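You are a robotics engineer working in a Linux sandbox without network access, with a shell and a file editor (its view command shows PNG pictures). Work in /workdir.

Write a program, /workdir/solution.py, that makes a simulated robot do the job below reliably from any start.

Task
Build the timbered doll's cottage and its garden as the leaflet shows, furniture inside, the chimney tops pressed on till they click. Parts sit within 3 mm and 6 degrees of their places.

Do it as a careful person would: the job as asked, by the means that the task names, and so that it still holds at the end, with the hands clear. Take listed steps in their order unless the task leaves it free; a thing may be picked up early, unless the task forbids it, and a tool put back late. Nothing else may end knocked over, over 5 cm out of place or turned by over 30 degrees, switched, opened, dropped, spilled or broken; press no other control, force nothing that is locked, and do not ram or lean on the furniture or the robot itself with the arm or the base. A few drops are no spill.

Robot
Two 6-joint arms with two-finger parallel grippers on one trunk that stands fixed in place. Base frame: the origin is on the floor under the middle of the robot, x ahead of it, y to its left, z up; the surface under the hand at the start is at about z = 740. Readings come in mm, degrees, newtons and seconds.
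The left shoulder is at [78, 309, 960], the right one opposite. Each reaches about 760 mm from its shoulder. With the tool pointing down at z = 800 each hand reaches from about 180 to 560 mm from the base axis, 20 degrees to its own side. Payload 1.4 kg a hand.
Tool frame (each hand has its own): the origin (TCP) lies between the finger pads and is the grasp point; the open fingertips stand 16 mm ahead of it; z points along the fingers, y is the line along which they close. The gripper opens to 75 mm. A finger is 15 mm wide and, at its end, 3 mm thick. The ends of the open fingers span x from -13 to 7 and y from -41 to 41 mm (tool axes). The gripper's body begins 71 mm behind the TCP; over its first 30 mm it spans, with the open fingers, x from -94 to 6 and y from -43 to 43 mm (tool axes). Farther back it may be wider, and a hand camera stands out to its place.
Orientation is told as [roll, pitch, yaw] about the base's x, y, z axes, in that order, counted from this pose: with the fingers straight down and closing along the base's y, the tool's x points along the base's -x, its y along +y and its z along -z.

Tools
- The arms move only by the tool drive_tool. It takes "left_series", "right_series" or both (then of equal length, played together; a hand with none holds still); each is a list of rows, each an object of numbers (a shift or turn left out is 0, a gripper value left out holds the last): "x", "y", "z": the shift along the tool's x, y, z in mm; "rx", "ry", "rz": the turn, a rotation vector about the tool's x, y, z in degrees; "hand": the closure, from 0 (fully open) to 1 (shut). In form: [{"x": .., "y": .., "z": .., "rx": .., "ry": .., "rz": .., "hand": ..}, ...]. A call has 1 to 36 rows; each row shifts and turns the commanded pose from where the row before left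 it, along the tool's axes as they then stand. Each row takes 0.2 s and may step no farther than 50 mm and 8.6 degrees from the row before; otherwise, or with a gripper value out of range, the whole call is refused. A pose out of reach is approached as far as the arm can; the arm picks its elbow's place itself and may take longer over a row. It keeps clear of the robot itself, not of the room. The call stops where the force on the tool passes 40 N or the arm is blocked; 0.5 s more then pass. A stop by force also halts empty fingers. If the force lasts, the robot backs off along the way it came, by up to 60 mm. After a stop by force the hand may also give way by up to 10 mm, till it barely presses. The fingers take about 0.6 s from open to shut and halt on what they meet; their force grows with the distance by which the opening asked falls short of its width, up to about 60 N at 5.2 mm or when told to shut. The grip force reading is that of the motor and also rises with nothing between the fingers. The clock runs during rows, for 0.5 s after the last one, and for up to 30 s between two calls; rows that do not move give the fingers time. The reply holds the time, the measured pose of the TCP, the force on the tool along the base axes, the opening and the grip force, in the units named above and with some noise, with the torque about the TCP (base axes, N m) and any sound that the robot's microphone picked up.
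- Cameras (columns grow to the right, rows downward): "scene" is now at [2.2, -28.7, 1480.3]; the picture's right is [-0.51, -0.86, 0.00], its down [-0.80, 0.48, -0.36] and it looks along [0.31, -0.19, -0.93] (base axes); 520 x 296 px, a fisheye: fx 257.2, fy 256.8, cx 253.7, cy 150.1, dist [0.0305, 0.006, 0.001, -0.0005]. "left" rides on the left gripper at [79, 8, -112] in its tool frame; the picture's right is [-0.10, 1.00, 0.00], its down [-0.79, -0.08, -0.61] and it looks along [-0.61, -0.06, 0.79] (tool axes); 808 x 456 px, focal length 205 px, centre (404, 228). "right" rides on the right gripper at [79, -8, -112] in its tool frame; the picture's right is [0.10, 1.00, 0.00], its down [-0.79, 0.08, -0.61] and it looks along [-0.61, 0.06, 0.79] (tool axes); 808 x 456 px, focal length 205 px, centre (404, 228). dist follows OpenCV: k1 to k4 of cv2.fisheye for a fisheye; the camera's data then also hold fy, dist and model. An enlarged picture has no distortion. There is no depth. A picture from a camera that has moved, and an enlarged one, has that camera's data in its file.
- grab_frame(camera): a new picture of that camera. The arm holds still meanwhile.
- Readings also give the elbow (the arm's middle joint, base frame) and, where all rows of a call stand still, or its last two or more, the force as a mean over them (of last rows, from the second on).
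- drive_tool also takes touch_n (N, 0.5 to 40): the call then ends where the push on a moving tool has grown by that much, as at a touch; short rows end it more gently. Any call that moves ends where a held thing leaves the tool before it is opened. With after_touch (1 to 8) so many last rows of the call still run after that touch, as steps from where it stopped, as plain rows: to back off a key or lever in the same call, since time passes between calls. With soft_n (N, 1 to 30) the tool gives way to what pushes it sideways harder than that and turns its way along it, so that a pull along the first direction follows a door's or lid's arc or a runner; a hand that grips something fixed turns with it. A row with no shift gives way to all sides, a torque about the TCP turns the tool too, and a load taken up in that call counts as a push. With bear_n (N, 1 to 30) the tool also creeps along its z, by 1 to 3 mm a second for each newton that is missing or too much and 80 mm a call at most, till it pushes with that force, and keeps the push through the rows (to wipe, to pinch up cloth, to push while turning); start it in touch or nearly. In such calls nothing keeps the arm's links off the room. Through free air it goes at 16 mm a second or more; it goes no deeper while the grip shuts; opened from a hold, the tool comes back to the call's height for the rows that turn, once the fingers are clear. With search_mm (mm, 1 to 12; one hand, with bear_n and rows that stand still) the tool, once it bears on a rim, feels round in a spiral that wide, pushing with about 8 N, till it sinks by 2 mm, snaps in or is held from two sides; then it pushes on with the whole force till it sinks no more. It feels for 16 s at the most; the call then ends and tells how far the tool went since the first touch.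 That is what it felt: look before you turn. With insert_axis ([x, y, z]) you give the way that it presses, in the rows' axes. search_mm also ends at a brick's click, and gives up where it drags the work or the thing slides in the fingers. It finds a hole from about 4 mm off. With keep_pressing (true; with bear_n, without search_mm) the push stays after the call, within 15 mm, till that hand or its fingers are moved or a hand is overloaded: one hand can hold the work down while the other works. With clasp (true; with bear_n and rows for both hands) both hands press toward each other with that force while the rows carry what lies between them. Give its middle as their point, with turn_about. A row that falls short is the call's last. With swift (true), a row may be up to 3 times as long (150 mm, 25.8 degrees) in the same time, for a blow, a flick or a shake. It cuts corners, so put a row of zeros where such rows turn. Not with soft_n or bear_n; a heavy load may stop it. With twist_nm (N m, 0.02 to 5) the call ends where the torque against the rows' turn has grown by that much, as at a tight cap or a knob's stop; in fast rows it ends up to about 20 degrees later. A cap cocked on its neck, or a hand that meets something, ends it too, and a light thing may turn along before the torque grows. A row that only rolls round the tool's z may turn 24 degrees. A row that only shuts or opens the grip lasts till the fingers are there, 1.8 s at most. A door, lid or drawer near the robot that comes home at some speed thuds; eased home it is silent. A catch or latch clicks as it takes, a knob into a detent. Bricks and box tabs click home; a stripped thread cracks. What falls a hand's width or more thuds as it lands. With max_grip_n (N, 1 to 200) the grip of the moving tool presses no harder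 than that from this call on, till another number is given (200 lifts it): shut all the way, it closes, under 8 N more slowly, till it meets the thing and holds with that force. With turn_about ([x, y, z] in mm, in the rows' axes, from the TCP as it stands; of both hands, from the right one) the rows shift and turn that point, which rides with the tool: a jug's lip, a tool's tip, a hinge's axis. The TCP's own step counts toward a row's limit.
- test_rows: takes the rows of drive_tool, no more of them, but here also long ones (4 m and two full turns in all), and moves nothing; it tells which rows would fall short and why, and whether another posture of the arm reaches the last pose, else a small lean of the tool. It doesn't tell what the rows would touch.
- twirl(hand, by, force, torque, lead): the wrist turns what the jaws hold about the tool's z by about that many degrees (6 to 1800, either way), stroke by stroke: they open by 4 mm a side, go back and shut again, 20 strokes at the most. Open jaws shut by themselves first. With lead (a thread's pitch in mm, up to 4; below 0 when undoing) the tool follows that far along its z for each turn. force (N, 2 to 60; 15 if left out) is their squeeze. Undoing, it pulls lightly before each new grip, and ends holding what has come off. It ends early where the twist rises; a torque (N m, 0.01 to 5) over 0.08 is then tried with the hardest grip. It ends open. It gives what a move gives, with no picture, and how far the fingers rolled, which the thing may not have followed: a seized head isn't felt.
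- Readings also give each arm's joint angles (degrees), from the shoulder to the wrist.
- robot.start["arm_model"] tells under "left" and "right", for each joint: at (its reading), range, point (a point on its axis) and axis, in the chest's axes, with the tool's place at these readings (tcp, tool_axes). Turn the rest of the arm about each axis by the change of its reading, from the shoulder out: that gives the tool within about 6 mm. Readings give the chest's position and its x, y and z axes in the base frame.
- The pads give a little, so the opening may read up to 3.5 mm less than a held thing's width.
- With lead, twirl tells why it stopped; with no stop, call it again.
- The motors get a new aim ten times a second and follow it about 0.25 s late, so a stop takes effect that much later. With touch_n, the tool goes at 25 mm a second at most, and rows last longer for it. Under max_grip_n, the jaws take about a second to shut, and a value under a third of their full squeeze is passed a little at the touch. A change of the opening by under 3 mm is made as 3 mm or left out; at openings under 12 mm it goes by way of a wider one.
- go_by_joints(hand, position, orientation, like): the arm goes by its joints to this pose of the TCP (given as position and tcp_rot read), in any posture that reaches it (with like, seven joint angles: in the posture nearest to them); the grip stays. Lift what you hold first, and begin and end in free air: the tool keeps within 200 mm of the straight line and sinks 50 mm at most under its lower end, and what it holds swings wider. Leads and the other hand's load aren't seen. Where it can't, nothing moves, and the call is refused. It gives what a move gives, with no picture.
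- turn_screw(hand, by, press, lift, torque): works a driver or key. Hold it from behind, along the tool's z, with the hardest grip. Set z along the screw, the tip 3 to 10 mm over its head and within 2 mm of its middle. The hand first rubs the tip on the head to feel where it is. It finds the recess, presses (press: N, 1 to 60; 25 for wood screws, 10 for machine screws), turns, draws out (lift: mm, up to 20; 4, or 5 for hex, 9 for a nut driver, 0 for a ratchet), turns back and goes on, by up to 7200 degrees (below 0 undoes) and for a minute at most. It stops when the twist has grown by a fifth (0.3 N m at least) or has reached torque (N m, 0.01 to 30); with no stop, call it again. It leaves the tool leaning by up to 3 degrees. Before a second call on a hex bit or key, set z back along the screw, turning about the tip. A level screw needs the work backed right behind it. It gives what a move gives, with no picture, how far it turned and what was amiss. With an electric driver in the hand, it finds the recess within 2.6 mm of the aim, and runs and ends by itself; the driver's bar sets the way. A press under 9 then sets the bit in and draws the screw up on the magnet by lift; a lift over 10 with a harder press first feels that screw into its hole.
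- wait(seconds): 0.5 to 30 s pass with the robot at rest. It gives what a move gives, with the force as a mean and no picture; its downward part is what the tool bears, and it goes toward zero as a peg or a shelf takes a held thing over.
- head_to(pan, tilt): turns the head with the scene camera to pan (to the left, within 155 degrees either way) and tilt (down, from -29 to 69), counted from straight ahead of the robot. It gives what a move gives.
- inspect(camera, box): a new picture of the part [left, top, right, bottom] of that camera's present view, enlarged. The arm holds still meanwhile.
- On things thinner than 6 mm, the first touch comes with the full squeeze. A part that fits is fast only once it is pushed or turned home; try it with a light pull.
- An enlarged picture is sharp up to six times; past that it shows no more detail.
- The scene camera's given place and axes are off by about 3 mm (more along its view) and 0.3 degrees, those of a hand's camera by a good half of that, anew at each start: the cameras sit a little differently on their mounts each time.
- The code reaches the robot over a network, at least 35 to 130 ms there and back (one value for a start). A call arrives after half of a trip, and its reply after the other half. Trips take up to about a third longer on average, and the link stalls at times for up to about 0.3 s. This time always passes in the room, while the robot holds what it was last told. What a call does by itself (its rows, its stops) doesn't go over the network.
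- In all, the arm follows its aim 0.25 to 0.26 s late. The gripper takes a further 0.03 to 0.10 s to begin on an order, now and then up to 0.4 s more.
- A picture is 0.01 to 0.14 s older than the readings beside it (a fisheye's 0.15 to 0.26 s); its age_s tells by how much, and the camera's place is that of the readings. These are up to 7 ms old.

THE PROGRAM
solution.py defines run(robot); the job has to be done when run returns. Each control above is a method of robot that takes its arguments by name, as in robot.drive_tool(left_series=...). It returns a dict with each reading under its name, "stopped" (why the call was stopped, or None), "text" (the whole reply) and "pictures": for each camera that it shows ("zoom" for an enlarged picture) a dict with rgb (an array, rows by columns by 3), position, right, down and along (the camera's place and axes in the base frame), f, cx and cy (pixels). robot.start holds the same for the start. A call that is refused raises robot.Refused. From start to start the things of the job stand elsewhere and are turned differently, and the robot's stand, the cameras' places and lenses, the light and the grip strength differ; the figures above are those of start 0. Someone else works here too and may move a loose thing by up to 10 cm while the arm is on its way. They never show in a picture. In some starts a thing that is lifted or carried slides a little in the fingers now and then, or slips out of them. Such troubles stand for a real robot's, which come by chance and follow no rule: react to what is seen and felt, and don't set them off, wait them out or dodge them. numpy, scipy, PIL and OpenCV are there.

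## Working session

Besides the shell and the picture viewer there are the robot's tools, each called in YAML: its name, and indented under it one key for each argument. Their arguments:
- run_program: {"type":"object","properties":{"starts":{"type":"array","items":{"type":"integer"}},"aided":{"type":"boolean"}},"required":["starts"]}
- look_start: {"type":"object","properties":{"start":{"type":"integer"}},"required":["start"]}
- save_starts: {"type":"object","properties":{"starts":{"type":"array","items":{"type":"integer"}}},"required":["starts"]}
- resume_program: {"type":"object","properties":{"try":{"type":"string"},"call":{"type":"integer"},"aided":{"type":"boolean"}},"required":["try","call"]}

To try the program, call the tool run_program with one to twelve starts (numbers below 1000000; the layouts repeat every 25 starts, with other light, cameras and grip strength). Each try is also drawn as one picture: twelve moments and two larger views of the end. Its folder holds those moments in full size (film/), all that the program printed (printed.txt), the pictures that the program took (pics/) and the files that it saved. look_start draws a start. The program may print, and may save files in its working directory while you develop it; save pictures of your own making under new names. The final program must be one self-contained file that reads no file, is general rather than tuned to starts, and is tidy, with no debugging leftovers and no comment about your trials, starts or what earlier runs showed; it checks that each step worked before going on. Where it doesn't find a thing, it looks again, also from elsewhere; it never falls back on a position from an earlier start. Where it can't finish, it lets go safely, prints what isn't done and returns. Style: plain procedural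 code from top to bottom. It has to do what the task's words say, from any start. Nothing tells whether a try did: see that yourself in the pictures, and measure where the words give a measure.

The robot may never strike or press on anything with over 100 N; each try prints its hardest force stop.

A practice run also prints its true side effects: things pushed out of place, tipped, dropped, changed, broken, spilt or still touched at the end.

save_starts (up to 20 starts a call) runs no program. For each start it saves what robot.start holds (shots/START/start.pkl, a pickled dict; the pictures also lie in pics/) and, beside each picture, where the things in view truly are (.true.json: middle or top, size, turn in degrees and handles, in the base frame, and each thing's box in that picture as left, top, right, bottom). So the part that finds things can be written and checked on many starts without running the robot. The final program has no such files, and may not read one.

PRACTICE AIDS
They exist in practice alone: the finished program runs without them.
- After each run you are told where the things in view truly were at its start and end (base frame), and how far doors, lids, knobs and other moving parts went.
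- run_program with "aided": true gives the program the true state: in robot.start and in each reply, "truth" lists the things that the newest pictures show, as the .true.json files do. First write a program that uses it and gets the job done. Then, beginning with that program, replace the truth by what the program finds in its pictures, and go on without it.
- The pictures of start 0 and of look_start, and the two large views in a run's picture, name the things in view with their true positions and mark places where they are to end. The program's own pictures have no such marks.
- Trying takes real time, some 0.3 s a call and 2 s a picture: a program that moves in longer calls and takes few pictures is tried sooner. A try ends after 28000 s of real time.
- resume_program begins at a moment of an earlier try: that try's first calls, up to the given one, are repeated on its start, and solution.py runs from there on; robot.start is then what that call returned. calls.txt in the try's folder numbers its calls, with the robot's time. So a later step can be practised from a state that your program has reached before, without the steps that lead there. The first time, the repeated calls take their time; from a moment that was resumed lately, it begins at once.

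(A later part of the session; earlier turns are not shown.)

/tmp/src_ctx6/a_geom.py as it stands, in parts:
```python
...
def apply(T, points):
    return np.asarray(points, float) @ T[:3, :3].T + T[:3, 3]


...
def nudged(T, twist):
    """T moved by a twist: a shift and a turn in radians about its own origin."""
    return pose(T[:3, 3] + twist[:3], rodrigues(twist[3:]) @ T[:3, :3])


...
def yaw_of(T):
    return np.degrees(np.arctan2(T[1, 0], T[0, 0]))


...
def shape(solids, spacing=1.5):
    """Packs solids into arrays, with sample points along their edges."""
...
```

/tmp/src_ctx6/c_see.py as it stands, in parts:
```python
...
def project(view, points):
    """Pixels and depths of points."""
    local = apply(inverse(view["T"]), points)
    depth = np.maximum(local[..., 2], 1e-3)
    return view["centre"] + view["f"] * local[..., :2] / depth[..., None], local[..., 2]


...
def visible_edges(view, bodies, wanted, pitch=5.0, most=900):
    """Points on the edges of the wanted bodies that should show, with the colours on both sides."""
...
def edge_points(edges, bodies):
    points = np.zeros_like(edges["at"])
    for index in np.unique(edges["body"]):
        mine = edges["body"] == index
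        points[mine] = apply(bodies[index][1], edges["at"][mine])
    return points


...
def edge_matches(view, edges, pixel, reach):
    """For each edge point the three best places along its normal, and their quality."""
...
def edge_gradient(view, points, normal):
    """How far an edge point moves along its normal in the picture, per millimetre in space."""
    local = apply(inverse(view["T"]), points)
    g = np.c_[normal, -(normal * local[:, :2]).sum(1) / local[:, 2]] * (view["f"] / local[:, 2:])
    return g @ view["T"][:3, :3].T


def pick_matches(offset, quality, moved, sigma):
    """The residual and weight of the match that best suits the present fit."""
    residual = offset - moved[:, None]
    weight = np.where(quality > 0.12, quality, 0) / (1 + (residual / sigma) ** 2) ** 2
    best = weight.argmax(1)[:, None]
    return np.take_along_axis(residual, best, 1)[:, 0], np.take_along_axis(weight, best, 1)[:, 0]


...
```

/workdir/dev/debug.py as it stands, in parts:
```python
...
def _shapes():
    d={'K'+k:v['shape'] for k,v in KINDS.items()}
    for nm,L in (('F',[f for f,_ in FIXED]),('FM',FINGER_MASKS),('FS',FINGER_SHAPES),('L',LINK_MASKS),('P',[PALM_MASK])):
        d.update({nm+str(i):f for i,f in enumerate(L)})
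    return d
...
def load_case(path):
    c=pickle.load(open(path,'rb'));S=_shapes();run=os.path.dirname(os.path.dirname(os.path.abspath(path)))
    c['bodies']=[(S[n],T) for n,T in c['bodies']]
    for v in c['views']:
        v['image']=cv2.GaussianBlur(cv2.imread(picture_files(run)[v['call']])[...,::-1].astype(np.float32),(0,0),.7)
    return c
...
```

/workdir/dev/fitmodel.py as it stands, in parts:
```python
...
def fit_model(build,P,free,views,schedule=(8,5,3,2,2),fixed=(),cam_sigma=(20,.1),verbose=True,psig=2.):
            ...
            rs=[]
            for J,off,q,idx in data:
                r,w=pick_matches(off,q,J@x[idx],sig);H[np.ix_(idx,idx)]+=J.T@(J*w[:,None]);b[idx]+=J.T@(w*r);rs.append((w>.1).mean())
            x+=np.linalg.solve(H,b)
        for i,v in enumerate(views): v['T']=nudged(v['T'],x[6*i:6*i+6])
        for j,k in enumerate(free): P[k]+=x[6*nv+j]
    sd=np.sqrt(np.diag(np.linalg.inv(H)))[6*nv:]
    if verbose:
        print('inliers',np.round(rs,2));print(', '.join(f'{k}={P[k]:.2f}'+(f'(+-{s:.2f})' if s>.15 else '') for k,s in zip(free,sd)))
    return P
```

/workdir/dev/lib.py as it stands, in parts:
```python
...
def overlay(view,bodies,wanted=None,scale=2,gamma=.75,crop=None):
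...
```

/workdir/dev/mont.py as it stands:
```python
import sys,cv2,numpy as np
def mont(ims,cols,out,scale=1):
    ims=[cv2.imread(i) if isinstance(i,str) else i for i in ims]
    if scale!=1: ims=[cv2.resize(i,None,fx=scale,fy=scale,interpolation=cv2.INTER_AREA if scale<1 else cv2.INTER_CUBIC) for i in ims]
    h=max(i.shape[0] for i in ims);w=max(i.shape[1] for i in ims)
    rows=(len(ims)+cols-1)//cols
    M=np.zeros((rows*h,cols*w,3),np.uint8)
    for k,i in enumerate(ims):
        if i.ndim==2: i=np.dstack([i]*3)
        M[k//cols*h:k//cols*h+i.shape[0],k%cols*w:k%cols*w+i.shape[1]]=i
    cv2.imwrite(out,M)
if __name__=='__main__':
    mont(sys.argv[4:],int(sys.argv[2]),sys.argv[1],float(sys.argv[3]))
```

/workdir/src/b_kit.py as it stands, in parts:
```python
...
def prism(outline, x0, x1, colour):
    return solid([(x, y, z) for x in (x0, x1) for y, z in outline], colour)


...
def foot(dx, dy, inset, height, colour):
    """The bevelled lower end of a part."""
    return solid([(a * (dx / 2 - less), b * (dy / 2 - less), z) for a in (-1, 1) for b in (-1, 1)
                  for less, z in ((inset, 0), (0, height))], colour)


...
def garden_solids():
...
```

```bash
cd /workdir && cat > dev/refit.py <<'X'
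"""refit(files, build, P, free): build(P)->{shape name: solids}; names as in debug._shapes ('Kfence','F0')"""
from lib import *
from scipy.spatial import cKDTree
def refit(files,build,P,free,schedule=(6,4,3,2,2),psig=1.,show=None):
    S=_shapes();names={id(f):n for n,f in S.items()};cases=[load_case(f) for f in files]
    for c in cases: c['names']=[names[id(f)] for f,_ in c['bodies']]+['K'+c['kind']];c['poses']=[T for _,T in c['bodies']]+[c['T']]
    def forms(P): return {k:shape(v) for k,v in build(P).items()}
    for reach in schedule:
        F=forms(P);dF=[forms(dict(P,**{k:P[k]+.002})) for k in free]
        trees=[{k:cKDTree(np.c_[f['at'],np.abs(f['along'])]) for k,f in d.items()} for d in dF]
        n=len(free);data=[];slots=[]
        for c in cases:
            B=c['B']=[(F.get(nm,S[nm]),T) for nm,T in zip(c['names'],c['poses'])];ip=n;n+=6;slots.append((c,None,ip))
            for v in c['views']:
                iv=n;n+=6;slots.append((c,v,iv))
                e=visible_edges(v,B,[i for i,nm in enumerate(c['names']) if nm[0] in 'KF' and nm[:2] not in('FM','FS') and (nm[0]=='F' or i==len(B)-1)],pitch=3,most=2500)
                pts=edge_points(e,B);px=project(v,pts)[0];off,q=edge_matches(v,e,px,reach);g=edge_gradient(v,pts,e['normal'])
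                J=np.zeros((len(pts),12+len(free)));J[:,:3]=-g;J[:,3:6]=-np.cross(pts-v['T'][:3,3],g)
                m=e['body']==len(B)-1;J[m,6:9]=g[m];J[m,9:12]=np.cross(pts[m]-B[-1][1][:3,3],g[m])
                for j in range(len(free)):
                    for b,nm in enumerate(c['names']):
                        m=e['body']==b
                        if nm not in F or not m.any(): continue
                        dd,ii=trees[j][nm].query(np.c_[e['at'][m],np.abs(F[nm]['along'][e['number'][m]])])
                        d=apply(B[b][1],dF[j][nm]['at'][ii])-pts[m];d[dd>.02]=0;J[m,12+j]=(d*g[m]).sum(1)/.002
                data.append((J,off,q,np.r_[iv+np.arange(6),ip+np.arange(6),np.arange(len(free))],e['body']==len(B)-1))
        x=np.zeros(n)
        for sig in np.geomspace(reach*.8,max(.7,reach*.25),6):
            H=np.diag(np.r_[[psig**-2]*len(free),np.tile([1.]*3+[.01**-2]*3,(n-len(free))//6)]);b=-H@x;rs=[]
            for J,off,q,idx,m in data:
                r,w=pick_matches(off,q,J@x[idx],sig);H[np.ix_(idx,idx)]+=J.T@(J*w[:,None]);b[idx]+=J.T@(w*r);ok=(w>.08)&(abs(r)<1.2);rs.append((ok[m].mean() if m.any() else np.nan,ok[~m].mean() if (~m).any() else np.nan))
            x+=np.linalg.solve(H,b)
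        for c,v,i in slots:
            if v is None: c['poses'][-1]=nudged(c['poses'][-1],x[i:i+6])
            else: v['T']=nudged(v['T'],x[i:i+6])
        for j,k in enumerate(free): P[k]+=x[j]
    sd=np.sqrt(np.diag(np.linalg.inv(H)))
    print('found part/fixed',np.nanmean(rs,0));print(', '.join(f'{k}={P[k]:.2f}'+(f'(+-{s:.2f})' if s>.1 else '') for k,s in zip(free,sd)))
    F=forms(P)
    for c in cases: c['B']=[(F.get(nm,S[nm]),T) for nm,T in zip(c['names'],c['poses'])]
    return cases
X
cat > dev/t.py <<'X'
from refit import *
P=dict(L=62,b=10,pw=4.2,pp=7,sh=26,top=29,r0=18,r1=21.5,rt=2.5,rl=60,t=4,ins=.6,bh=1.2,sx=4.7,sy=63,w=3.6,wy=4.2,h=8,gx=-100,gy=52,pt=4)
def build(P):
    o=[(-P['pw']/2,P['b']),(P['pw']/2,P['b']),(-P['pw']/2,P['sh']),(P['pw']/2,P['sh']),(0,P['top'])]
    fence=[box(0,0,P['t'],P['L'],P['bh'],P['b'],WHITE),foot(P['t'],P['L'],P['ins'],P['bh'],WHITE),box(0,0,P['rt'],P['rl'],P['r0'],P['r1'],WHITE)]+[prism([(P['pp']*k+y,z) for y,z in o],-P['pt']/2,P['pt']/2,WHITE) for k in range(-4,5)]
    z=LAWN_Z
    def fr(x,y): return [box(x+s*(P['sx']+P['w'])/2,y,P['w'],P['sy']+2*P['wy'],z,z+P['h'],STONE) for s in(-1,1)]+[box(x,y+s*(P['sy']+P['wy'])/2,P['sx'],P['wy'],z,z+P['h'],STONE) for s in(-1,1)]
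    g=garden_solids();g=g[:11]+fr(P['gx'],P['gy'])+fr(P['gx'],-P['gy'])+g[19:]
    return {'Kfence':fence,'F0':g}
fs=sorted(glob.glob('/workdir/runs/034_start5/dbg/*fence*'))[:9]
C=refit(fs,build,P,list(P))
for c in C: print(c['poses'][-1][:3,3],c['poses'][-1][:3,2],yaw_of(c['poses'][-1]))
mont([overlay(v,c['B'],None,scale=1.8,crop=(c['poses'][-1][:3,3]+[0,8,3],330)) for c in (C[0],C[2],C[3]) for v in c['views']],3,'/workdir/v/a.png',1)
X
python3 dev/t.py
```

```text
Traceback (most recent call last):
  File "/workdir/dev/t.py", line 11, in <module>
    C=refit(fs,build,P,list(P))
  File "/workdir/dev/refit.py", line 5, in refit
    S=_shapes();names={id(f):n for n,f in S.items()};cases=[load_case(f) for f in files]
      ^^^^^^^
NameError: name '_shapes' is not defined. Did you mean: 'shape'?
```

View /workdir/v/a.png

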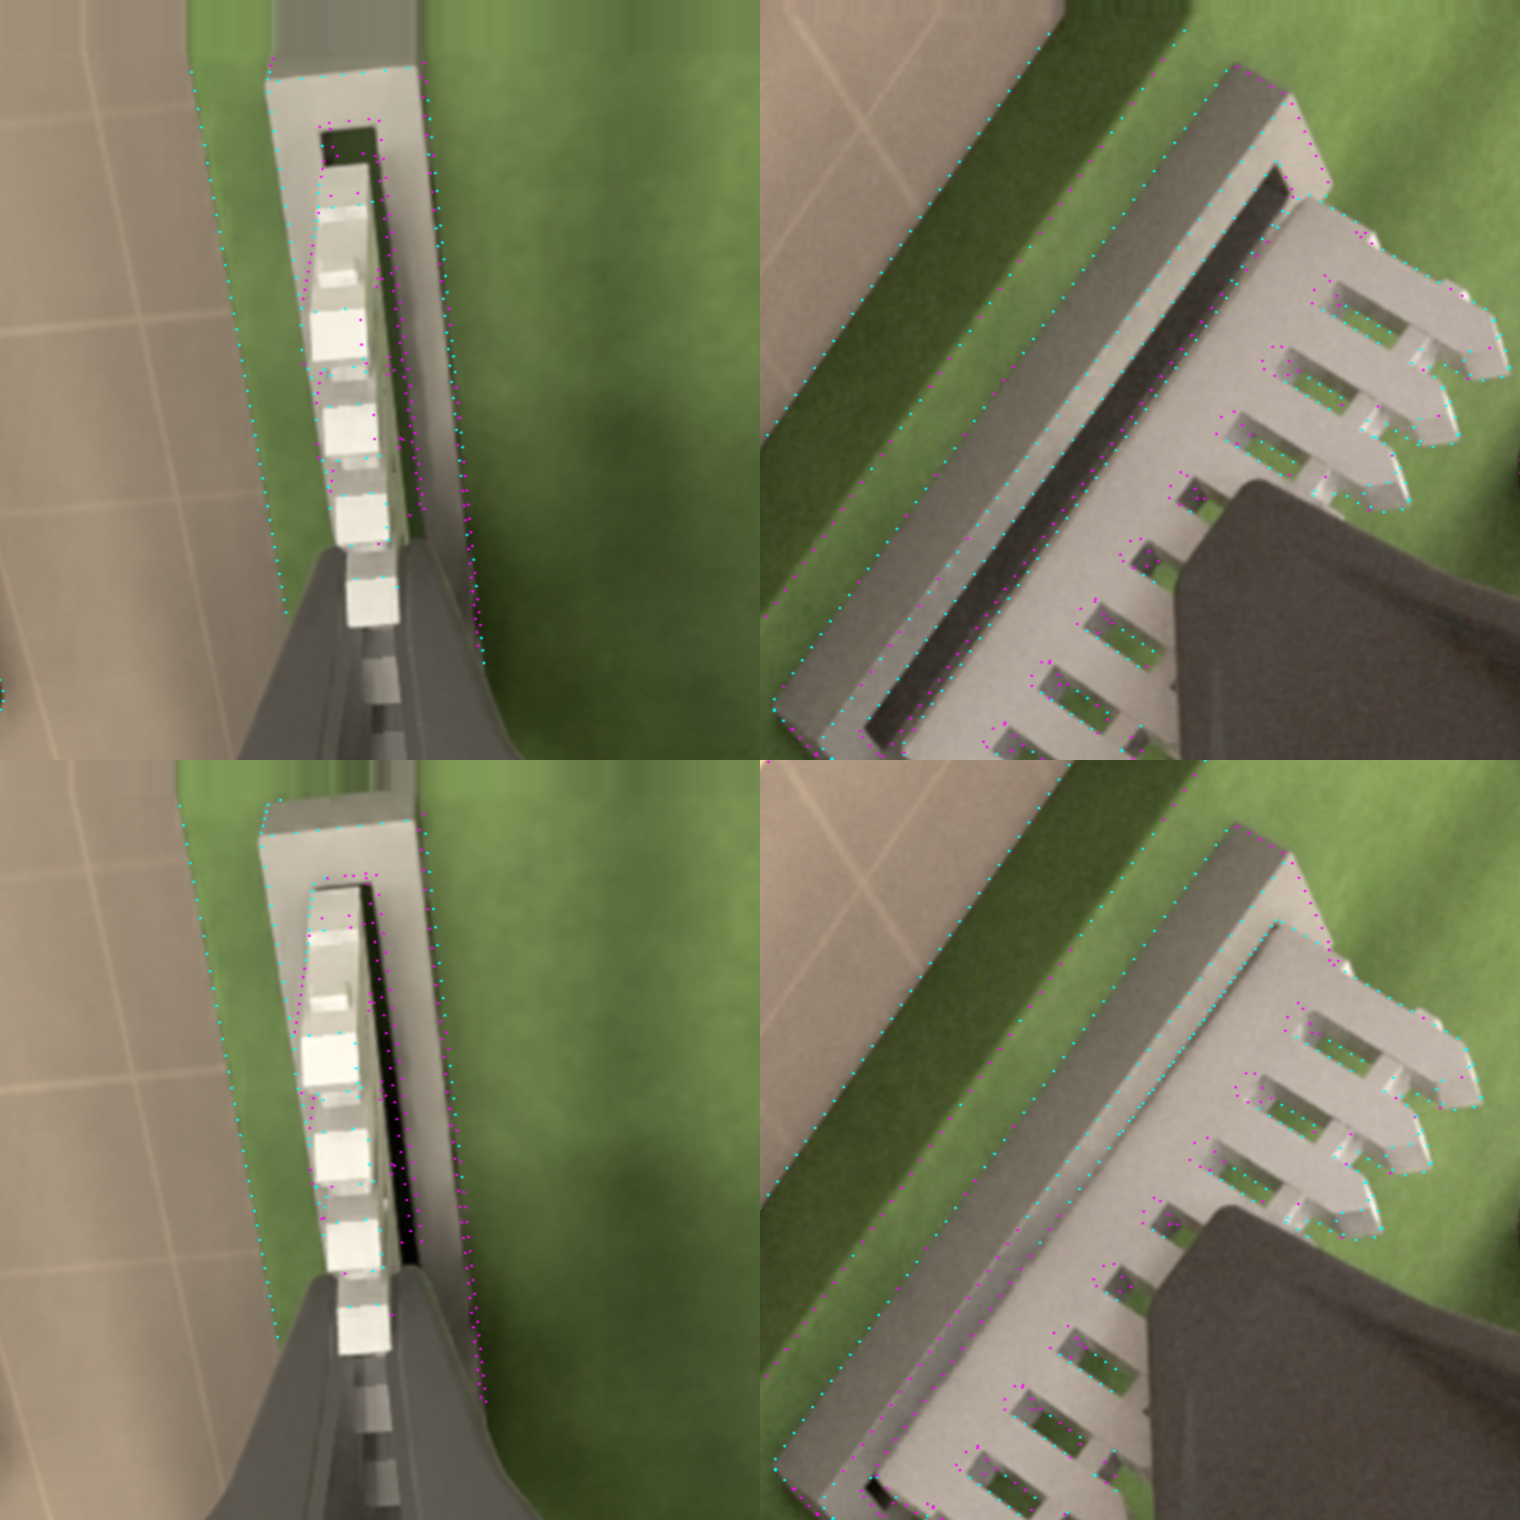

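```bash
cd /workdir && sed -i 's/^from scipy.spatial import cKDTree/from lib import _shapes\nfrom scipy.spatial import cKDTree/' dev/refit.py && python3 dev/t.py
```

```text
found part/fixed [0.51 0.65]
L=62.15, b=9.79(+-0.25), pw=4.13, pp=7.03, sh=25.77(+-0.25), top=28.82(+-0.25), r0=18.81(+-0.26), r1=21.28(+-0.25), rt=3.02(+-0.11), rl=60.00(+-1.00), t=4.71, ins=1.08(+-0.30), bh=0.92(+-0.25), sx=4.49, sy=63.54(+-0.13), w=3.72, wy=4.26, h=7.84, gx=-100.04, gy=52.15, pt=3.72
[-156.38   55.16    0.21] [-0.   -0.01  1.  ] 0.15527907095995266
[-100.47   50.5    34.94] [ 0.01 -0.    1.  ] -0.35851032347593725
[-100.7    51.84   26.35] [0.03 0.02 1.  ] -0.8752348208664952
[-100.16   53.22   21.54] [0. 0. 1.] -0.575700034767225
[-98.74  51.9   24.58] [-0.  0.  1.] -0.3298249670815746
[-101.15   51.7    26.09] [0.03 0.01 1.  ] -1.1655306922074138
[-101.75   52.52   22.27] [0.03 0.01 1.  ] -1.3290594478361202
[-100.55   51.28   25.67] [0.04 0.02 1.  ] -1.231323401696957
[-100.26   51.63   21.63] [0.03 0.02 1.  ] -1.1004202499683695
```

View /workdir/v/a.png

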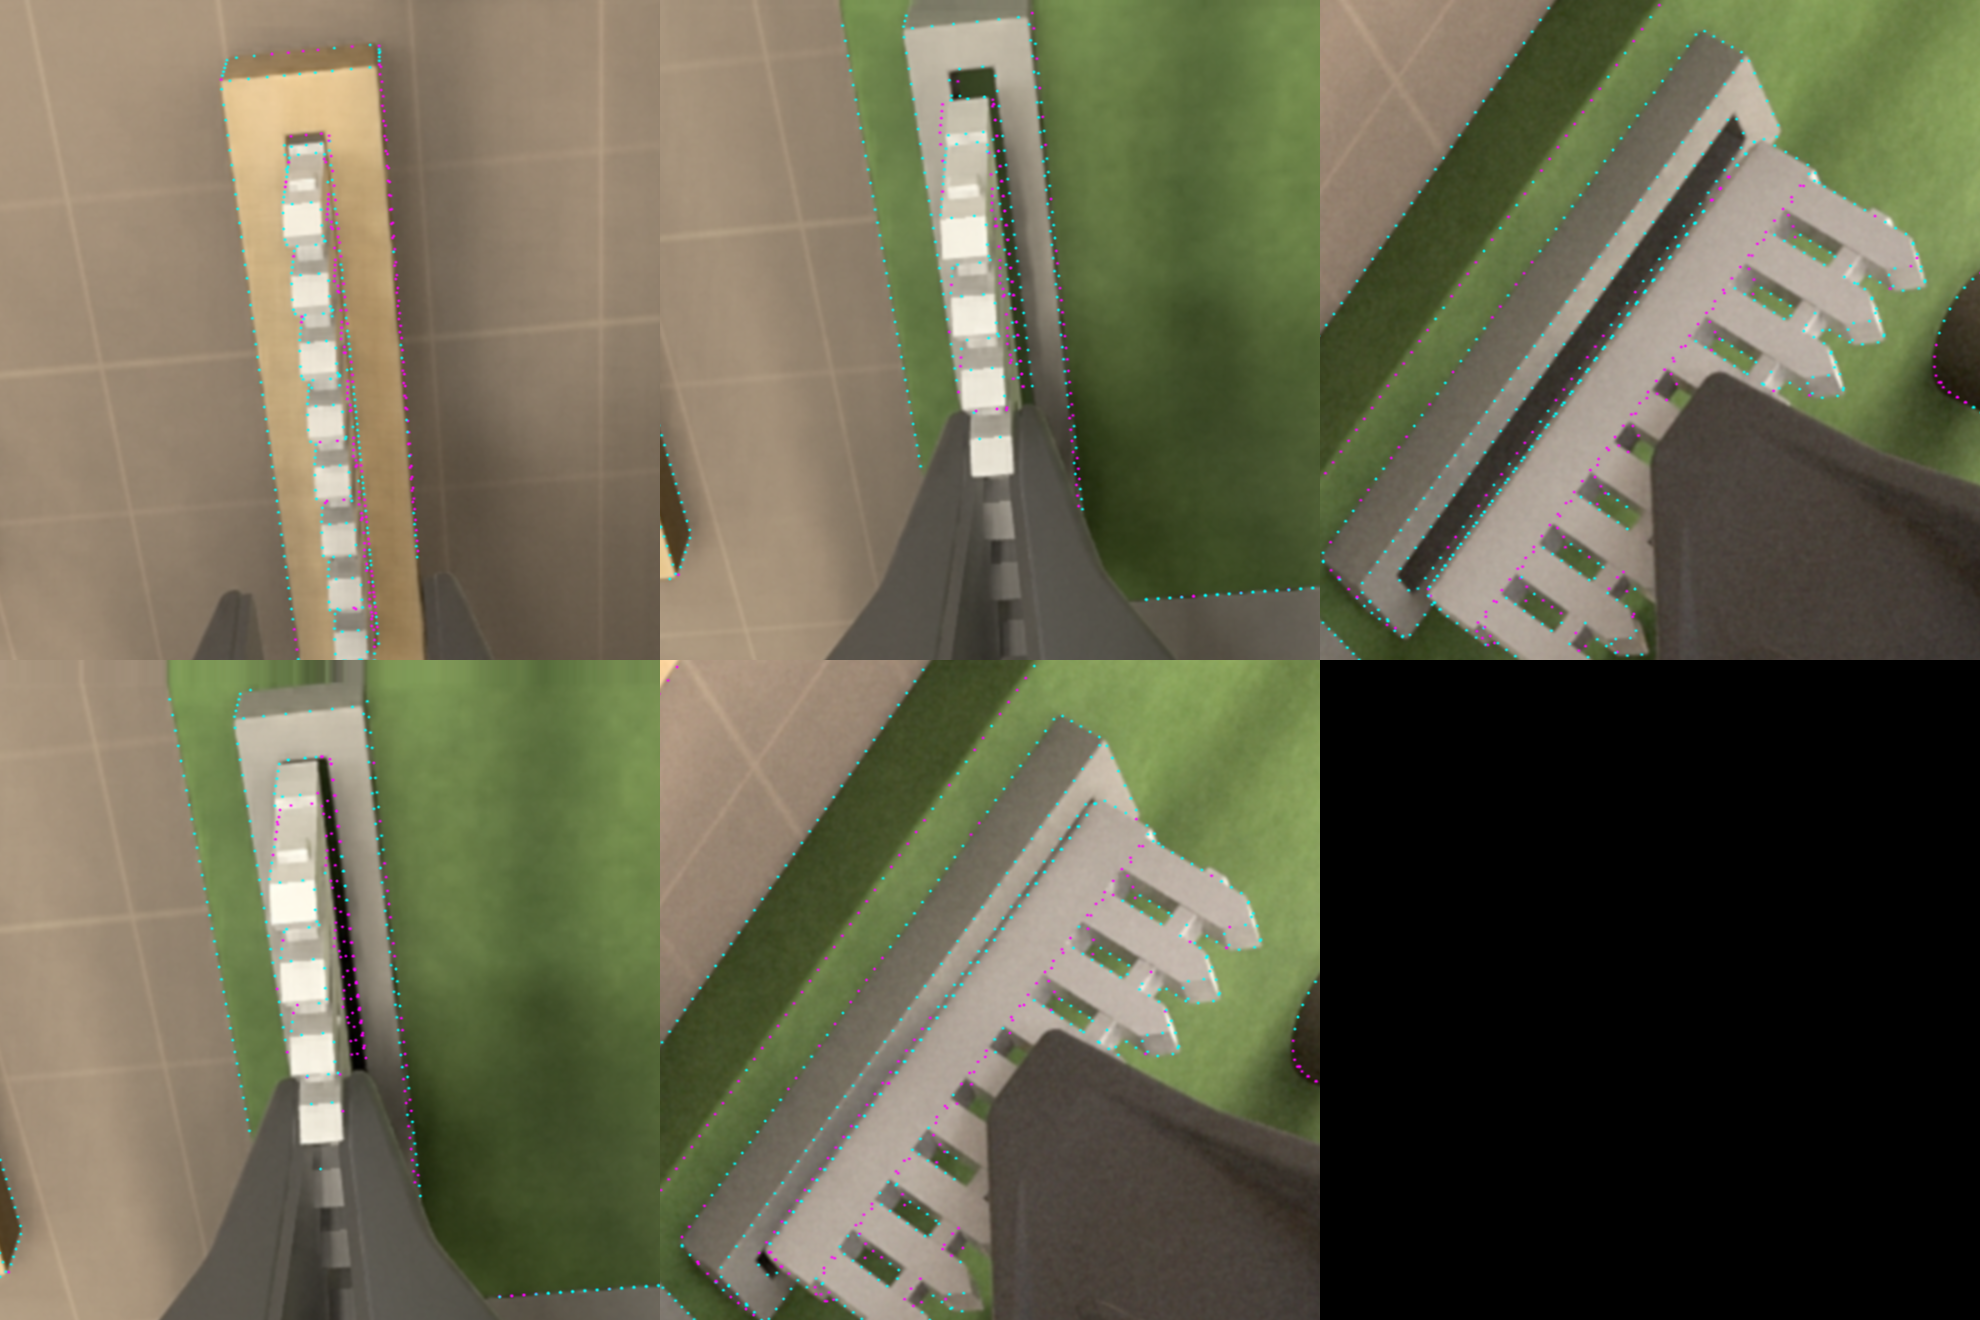

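```bash
cd /workdir && for s in 3 10; do echo == $s; awk '/SAVED chimney/{f=1} f' runs/034_start$s/log.txt | grep -v "patch\|searched\|hover\|  pot [0-9]" | cut -c1-170 | head -52; done
```

```text
== 3
 716 SAVED chimney clock 1298 real 991 cpu 216
 721    found pot [-216.5  -138.06    5.95] [-0.18  0.98  0.  ] 102
 721 pot take right w12.0 tilt 11 lean 0 total 6.8 at [-216. -138.    6.] then goal tilt 80 lean 0 cost 3.6 sunk 7
 726    last look 0.57 [-0.53 -0.55  0.09] [ 0.25 -1.15 -0.05]
 728    close_on [-2.56  2.4   0.04] [-0.24 -0.23 -0.01]
 729    close_on [-0.58  0.66 -0.06] [-0.28  0.02  0.21]
 730    grip 10.6 12 57.8
 731 pot goal  tilt 80 lean 0 cost 5.4 sunk 7
 731 SAVED held clock 1326 real 1006 cpu 221
 741    held 0.28 ['0.00', '0.97'] [-2.07 -0.61 -0.56] [-0.06 -0.53 -0.  ] sd [0.25 0.38 0.25]
 741    bearer 0.57 [ 1.37 -1.21  0.45] [  0.05  -0.49 179.56]
 751    held 0.35 ['0.00', '0.97'] [ 0.21 -0.12  0.17] [-0.07  0.25 -0.01] sd [0.22 0.3  0.19]
 751    bearer 0.57 [ 1.38 -1.09 -0.38] [  0.23  -0.2  179.6 ]
 751    aligned 2.18 -0.56
 761    held 0.31 ['0.00', '0.97'] [-0.05 -0.18 -0.23] [ 0.09 -0.12 -0.01] sd [0.22 0.27 0.2 ]
 761    bearer 0.61 [ 1.48 -1.23 -0.48] [ -0.17  -0.2  179.59]
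 761    aligned 1.50 -1.96
 767    held 0.30 ['0.00', '0.97'] [-0.05 -0.39 -0.26] [ 0.11  0.01 -0.01] sd [0.23 0.43 0.2 ]
 767    bearer 0.56 [ 1.46 -1.38 -0.39] [ -0.24  -0.44 179.63]
 767    aligned 0.29 0.04
 768    lowered to 7 errors 0.67 0.26 [-0.4  0.   4.4]
 772    held 0.35 ['0.00', '0.95'] [ 0.13 -0.14  0.88] [ 0.09  0.01 -0.01] sd [0.26 0.39 0.25]
 772    bearer 0.36 [ 1.63 -1.7  -0.98] [   0.29    0.68 -179.99]
 772    entered 0.62 1.14
 773    pushed 8 errors 2.41 -0.54 [-0.9 -0.9  8.4] 0
 774    pushed 13 errors 2.82 -2.58 [-0.6 -0.5 12.2] 0
 775    pushed 18 errors 3.46 -5.36 [-3.4 -2.5 15.9] 0
 776    REPLY right stopped in row 3 (right hand): the arm was blocked; the commanded pose is now the measured one ['stops so far: 1', 'stopped in row 3 (right hand): the
 776    MISHAP the right arm was stopped: stopped in row 3 (right hand): the arm was blocked; the commanded pose is now the measured one
 777    REPLY right None ['stops so far: 1']
 777 pot goal  tilt 80 lean 0 cost 6.1 sunk 7
 777 SAVED held clock 1391 real 1064 cpu 229
 778    REPLY right None ['stops so far: 1']
 779    REPLY right None ['stops so far: 1']
 783    held 0.27 ['0.00', '0.97'] [-0.15 -0.09 -1.06] [ 0.2  -0.11 -0.01] sd [0.25 0.4  0.22]
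 783    bearer 0.56 [ 0.82 -1.44 -0.52] [ -0.14  -0.26 179.98]
 784    REPLY right None ['stops so far: 1']
 785    REPLY right None ['stops so far: 1']
 786    REPLY right None ['stops so far: 1']
 787    REPLY right None ['stops so far: 1']
 791    held 0.32 ['0.00', '0.97'] [-0.   -0.12  0.46] [ 0.09  0.05 -0.01] sd [0.24 0.37 0.22]
 791    bearer 0.59 [ 0.85 -2.08 -0.95] [   0.16    0.16 -179.68]
 791    aligned 0.79 2.00
 792    REPLY right None ['stops so far: 1']
 792    lowered to 7 errors 0.89 1.14 [-1.1 -0.5  3.8]
 796    held 0.31 ['0.00', '0.95'] [-0.03 -0.42  0.41] [0.16 0.16 0.  ] sd [0.3  0.55 0.27]
 796    bearer 0.41 [ 1.01 -2.79 -1.52] [   0.29    0.39 -179.39]
 796    entered 1.20 2.09
 797    REPLY right None ['stops so far: 1']
 797    pushed 8 errors 2.29 0.45 [-1.4 -0.5  7.7] 0
 798    REPLY right None ['stops so far: 1']
 798    pushed 13 errors 3.19 -1.67 [-0.3  0.5  9.9] 0
== 10
 854 SAVED chimney clock 1600 real 1129 cpu 265
 859    found pot [-178.58 -331.35    6.09] [-0.14  0.99  0.04] 64
 859 pot take right w12.0 tilt 10 lean 0 total 6.8 at [-179. -331.    6.] then goal tilt 80 lean 0 cost 3.6 sunk 7
 864    last look 0.57 [-0.73  0.68 -0.02] [ 0.11  0.22 -0.21]
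 866    close_on [0.88 2.6  0.96] [-0.15 -0.23 -0.07]
 867    close_on [-0.36  1.82  0.46] [-0.1   0.04  0.02]
 868    close_on [0.22 0.5  0.47] [-0.19 -0.04  0.12]
 869    grip 10.6 12 51.9
 870 pot goal  tilt 80 lean 0 cost 3.6 sunk 7
 870 SAVED held clock 1630 real 1144 cpu 268
 880    held 0.23 ['0.00', '1.00'] [ 1.31 -0.77  0.99] [-0.61 -0.83  0.01] sd [0.28 0.38 0.2 ]
 880    MISHAP the pot cannot be made out in the hand
 880 pot goal  tilt 80 lean 0 cost 4.4 sunk 7
 880 SAVED held clock 1649 real 1158 cpu 270
 886    held 0.25 ['0.00', '0.00'] [ 1.32 -0.76  0.85] [-0.54 -0.85  0.01] sd [0.27 0.36 0.19]
 886    MISHAP the pot cannot be made out in the hand
 886 pot goal  tilt 80 lean 0 cost 5.2 sunk 7
 886 SAVED held clock 1654 real 1162 cpu 271
 894    held 0.32 ['0.00', '1.00'] [0.99 0.27 1.58] [-0.49 -1.14 -0.03] sd [0.59 1.57 0.58]
 894    bearer 0.63 [-0.37  1.75  0.54] [  0.11   0.39 179.26]
 897    held 0.32 ['0.00', '1.00'] [ 0.36 -0.8  -0.69] [-0.17 -0.73 -0.03] sd [0.21 0.39 0.18]
 897    bearer 0.52 [-0.27  1.67 -0.02] [  0.22   0.15 179.42]
 897    aligned 1.16 -1.12
 905    held 0.30 ['0.00', '0.98'] [ 0.02 -0.73  0.35] [ 0.15 -0.2  -0.04] sd [0.2  0.33 0.18]
 905    bearer 0.39 [-0.21  1.67 -0.78] [  0.32   0.24 179.35]
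 905    aligned 0.66 2.01
 906    lowered to 7 errors 3.61 6.11 [ 0.2 -0.5  5.5]
 908    held 0.32 ['0.00', '0.00'] [ 0.27 -0.14  0.26] [-0.04 -0.06 -0.04] sd [0.22 0.38 0.21]
 908    bearer 0.25 [ 0.06  1.98 -0.32] [  1.     0.61 179.36]
 908    entered 3.73 6.37
 914    held 0.29 ['0.00', '1.00'] [-0.22 -0.25 -0.16] [-0.08  0.09 -0.04] sd [0.2  0.33 0.18]
 914    bearer 0.34 [0.34 1.17 0.15] [  0.38   0.19 179.32]
 914    aligned 0.25 -0.45
 915    lowered to 7 errors 2.29 6.37 [-0.2  0.4  4.5]
 917    held 0.33 ['0.00', '0.00'] [ 0.4  -0.08  0.07] [-0.02 -0.04 -0.04] sd [0.21 0.34 0.18]
 917    bearer 0.34 [ 0.49  1.68 -0.13] [  0.53   0.29 179.3 ]
 917    entered 2.59 6.44
 924    held 0.26 ['0.00', '1.00'] [-0.32 -0.09 -0.02] [-0.03 -0.09 -0.03] sd [0.21 0.36 0.2 ]
 924    bearer 0.34 [0.36 1.32 0.27] [  0.35   0.18 179.23]
 924    aligned 0.69 -0.44
 925    lowered to 7 errors 2.24 6.36 [-0.6 -1.1  3.7]
 929    held 0.24 ['0.00', '0.00'] [ 0.39 -0.55 -0.11] [ 0.03 -0.05 -0.03] sd [0.24 0.49 0.23]
 929    MISHAP the pot cannot be made out in the hand
 930 pot table  tilt 14 lean 0 cost 0.5 sunk None
 930 SAVED held clock 1699 real 1204 cpu 278
 936    held 0.40 ['0.48'] [-2.05  1.02  0.39] [-0.09  0.15 -0.28] sd [0.29 0.53 1.53]
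 942 pot take left w12.0 tilt 12 lean 0 total 7.2 at [-211.   -3.    6.] then goal tilt 80 lean 0 cost 3.6 sunk 7
 948    last look 0.67 [0.9  1.94 0.2 ] [ 0.71 -1.16 -0.61]
 950    close_on [ 1.25 -0.78  0.78] [-0.13 -0.39  0.05]
 951    close_on [ 1.68 -0.23  0.03] [-0.12 -0.37  0.11]
 952    close_on [0.14 0.92 1.71] [0.34 0.08 0.07]
 953    close_on [-0.91  0.87 -1.62] [ 0.13  0.27 -0.07]
```

```bash
cd /workdir && cat > dev/t.py <<'X'
from lib import *
ims=[]
for r,n in (('034_start3','0767'),('034_start3','0772'),('034_start10','0905'),('034_start10','0908')):
    c=load_case(glob.glob('/workdir/runs/%s/dbg/%s*'%(r,n))[0])
    B=c['bodies']+[(KINDS[c['kind']]['shape'],c['T'])]
    for v in c['views']:
        print(v['T'][:3,3],v['f'],v['found'])
        ims.append(overlay(v,B,None,scale=1.1,crop=(c['T'][:3,3],200)))
mont(ims,4,'/workdir/v/a.png',1)
X
python3 dev/t.py; sed -n '/^76[89] /,/^777 /p' runs/034_start3/moves.txt | grep -v LOOK | cut -c1-200; cat src/f_move.py
```

```text
[-132.02  -45.53  128.89] 1229.9 0.0
[ -0.34 238.59 303.47] 1226.9 0.9689542483660131
[-131.77  -44.86  117.4 ] 1226.9 0.0
[ -0.22 238.5  303.5 ] 1226.9 0.9529190207156308
[-133.38  -76.32  133.32] 1229.9 0.0
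[-57.03 160.21 271.27] 1226.9 0.9777777777777777
[-129.97  -74.51  123.58] 1226.9 0.0
[-56.96 160.33 271.24] 1229.9 0.0
768 1381.7 right 6 [-10.32 -37.66 175.42] q [ 51.34  32.72 110.85 -37.68 140.01  12.08] lag [ -8.31  -4.74 -26.83] F [-0.4  0.   4.4] w 10.5
773 1384.7 right 3 [-10.   -35.96 173.69] q [ 51.4   33.21 110.9  -38.69 139.82  11.99] lag [-17.56 -14.18 -56.23] F [-0.9 -0.9  8.4] w 10.5
774 1385.9 right 3 [ -9.31 -35.88 171.56] q [ 51.33  33.78 111.11 -40.11 140.02  11.7 ] lag [-28.84 -23.1  -83.34] F [-0.6 -0.5 12.2] w 10.5
775 1387.1 right 3 [-10.13 -34.92 168.71] q [ 51.58  34.35 111.49 -41.61 140.16  11.4 ] lag [ -39.2   -35.67 -108.45] F [-3.4 -2.5 15.9] w 10.5
776 1388.8 right 3 [ -9.15 -36.43 175.96] q [ 51.61  34.21 112.4  -45.4  141.21  11.29] lag [ -53.08  -46.83 -142.32] F [-0.4 -0.4  1. ] w 10.5
777 1390.6 right 6 [-10.57 -34.34 206.38] q [ 51.44  29.58 111.2  -39.71 140.09  11.31] lag [ 1.01 -1.86 21.38] F [ 0.1  1.  -0.2] w 10.5


# ---------------------------------------------------------------------------
# Moving
# ---------------------------------------------------------------------------

STIFFNESS = np.array([80, 80, 80, 20, 10, 10.0])  # of the joints, in newton metres per radian
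SHOULDER_FRICTION = np.array([0, 0.7, 0, 0, 0, 0])  # degrees by which that joint trails its command
FULL_OPENING = 75.0
RUN_UP = 18.0  # the way that the joints need to settle into a steady descent


class Mishap(Exception):
    """A step did not go as planned and has to be thought over."""


def note_reply(job, reply):
    for hand, arm in job["arms"].items():
        note_joints(arm, read_joints(arm, reply))
        arm["width"], arm["force"] = reply[hand + "_gripper_width"], np.array(reply[hand + "_force"])
    job["reply"] = reply
    job["clicks"] += "click" in reply["text"].lower()


def drive(job, hand, aims, still=1, opening=None, **options):
    """Takes the commanded pose through the aims, which are poses as the robot reckons them."""
    arm = job["arms"][hand]
    rows = rows_through(arm["aim"], aims) + [{"x": 0.0} for _ in range(still)]
    if opening is not None:
        rows[0]["hand"] = float(np.clip(1 - opening / FULL_OPENING, 0, 1))
    arm["aim"] = aims[-1] if aims else arm["aim"]
    for first in range(0, len(rows), 36):
        note_reply(job, job["robot"].drive_tool(**{hand + "_series": rows[first:first + 36]}, **options))
        DEBUG_call(job, hand, len(rows))
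        if job["reply"]["stopped"]:
            arm["aim"], arm["bias"] = chain(arm, arm["q"])[0], np.zeros(6)
            raise Mishap(f"the {hand} arm was stopped: {job['reply']['stopped']}")


def set_opening(job, hand, opening, **options):
    drive(job, hand, [], opening=opening, **options)


def eased(arm, a, b, pace):
    """Aims from the angles a to b that start and end gently, at most pace millimetres apart."""
    count = int(1.5 * max(np.linalg.norm((b - a) * LEVERS) / pace, np.abs(b - a).max() / 8)) + 1
    return [chain(arm, a + (b - a) * (3 - 2 * s) * s * s)[0] for s in np.arange(1, count + 1) / count]


def travel(job, hand, goal, opening=None):
    """Takes the arm to the angles goal through free air."""
    arm = job["arms"][hand]
    if np.abs(goal - arm["q"]).max() < 2 and opening is None:
        return
    path = plan_path(job, hand, goal)
    if path is None:
        raise Mishap(f"no clear way for the {hand} arm")
    path = [solve_joints(arm, arm["aim"])[0]] + path
    drive(job, hand, [T for a, b in zip(path, path[1:]) for T in eased(arm, a, b, 45 if arm["held"] else 70)], opening=opening)
    # The commanded pose is never told, and drifts from what the rows add up to: the readings draw it back.
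    arm["aim"] = nudged(arm["aim"], 0.25 * twist_between(arm["aim"], chain(arm, arm["q"])[0]))
    arm["bias"] = np.zeros(6)


def park(job, hand):
    travel(job, hand, job["arms"][hand]["park"])


def make_room(job, hand, tool):
    """Parks the other arm, unless it is well out of the way of a hand that goes to tool."""
    arm, around = job["arms"][hand], obstacles(arm_bodies(job["arms"][other_hand(hand)]))
    goal = joints_for(arm, tool)
    passed = [goal - [0, 12, 0, 0, 0, 0]] + [goal + share * (arm["q"] - goal) for share in (0, 0.2, 0.4, 0.6)]
    if any(arm_clearance(arm, around, q, FULL_OPENING, 50, load_of(arm)) < 40 for q in passed):
        park(job, other_hand(hand))


def aim_for(arm, tool, force=(0, 0, 0), heading=1):
    """The aim that holds the tool at a true pose and pushes with force, given how the arm has lately trailed.

    The heading is 1 if the shoulder sinks on the way there and -1 if it rises.
    """
    aim = nudged(chain(arm, joints_for(arm, tool) + heading * SHOULDER_FRICTION)[0], arm["bias"])
    if not np.any(force):
        return aim
    q = solve_joints(arm, aim)[0]
    _, P, A = chain(arm, q)
    torque = np.cross(A, aim[:3, 3] - P) @ force / 1000
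    return chain(arm, q + np.degrees(torque / STIFFNESS))[0]


def aims_through(arm, tools):
    shoulder = np.r_[arm["q"][1], [joints_for(arm, T)[1] for T in tools]]
    headings = np.clip(np.diff(shoulder) / 0.15, -1, 1)
    return [aim_for(arm, T, heading=heading) for T, heading in zip(tools, headings)]


def glide(job, hand, tools, **options):
    """Moves the tool through true poses."""
    drive(job, hand, aims_through(job["arms"][hand], tools), **options)


def line(a, b, step):
    """Poses from a to b, about step millimetres apart."""
    twist = twist_between(a, b)
    count = int(np.linalg.norm(twist[:3]) / step + np.degrees(np.linalg.norm(twist[3:])) / 6) + 1
    return [nudged(a, twist * (k + 1) / count) for k in range(count)]


def approach(job, hand, start, tool, gain=0.6):
    """Goes to start and on to tool at an even pace; learns from how far it ends from there, and returns that twist."""
    arm = job["arms"][hand]
    glide(job, hand, line(tool_of(arm), start, 10) + line(start, tool, 4.6))
    error = twist_between(tool_of(arm), tool)
    arm["bias"] = np.clip(arm["bias"] + gain * np.clip(error, -6, 6), *np.outer((-1, 1), [20] * 3 + [0.1] * 3))
    return error


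def arrive(job, hand, tool, opening=None):
    """Takes the hand through free air to a true pose, coming down on it from above."""
    make_room(job, hand, tool)
    travel(job, hand, joints_for(job["arms"][hand], tool) - [0, 3, 0, 0, 0, 0], opening)
    approach(job, hand, shifted(tool, RUN_UP * Z), tool, 0.9)


def relax(job, hand):
    """Takes the strain off an arm by commanding the pose that it is in."""
    arm = job["arms"][hand]
    drive(job, hand, [chain(arm, arm["q"])[0]], still=0)
```

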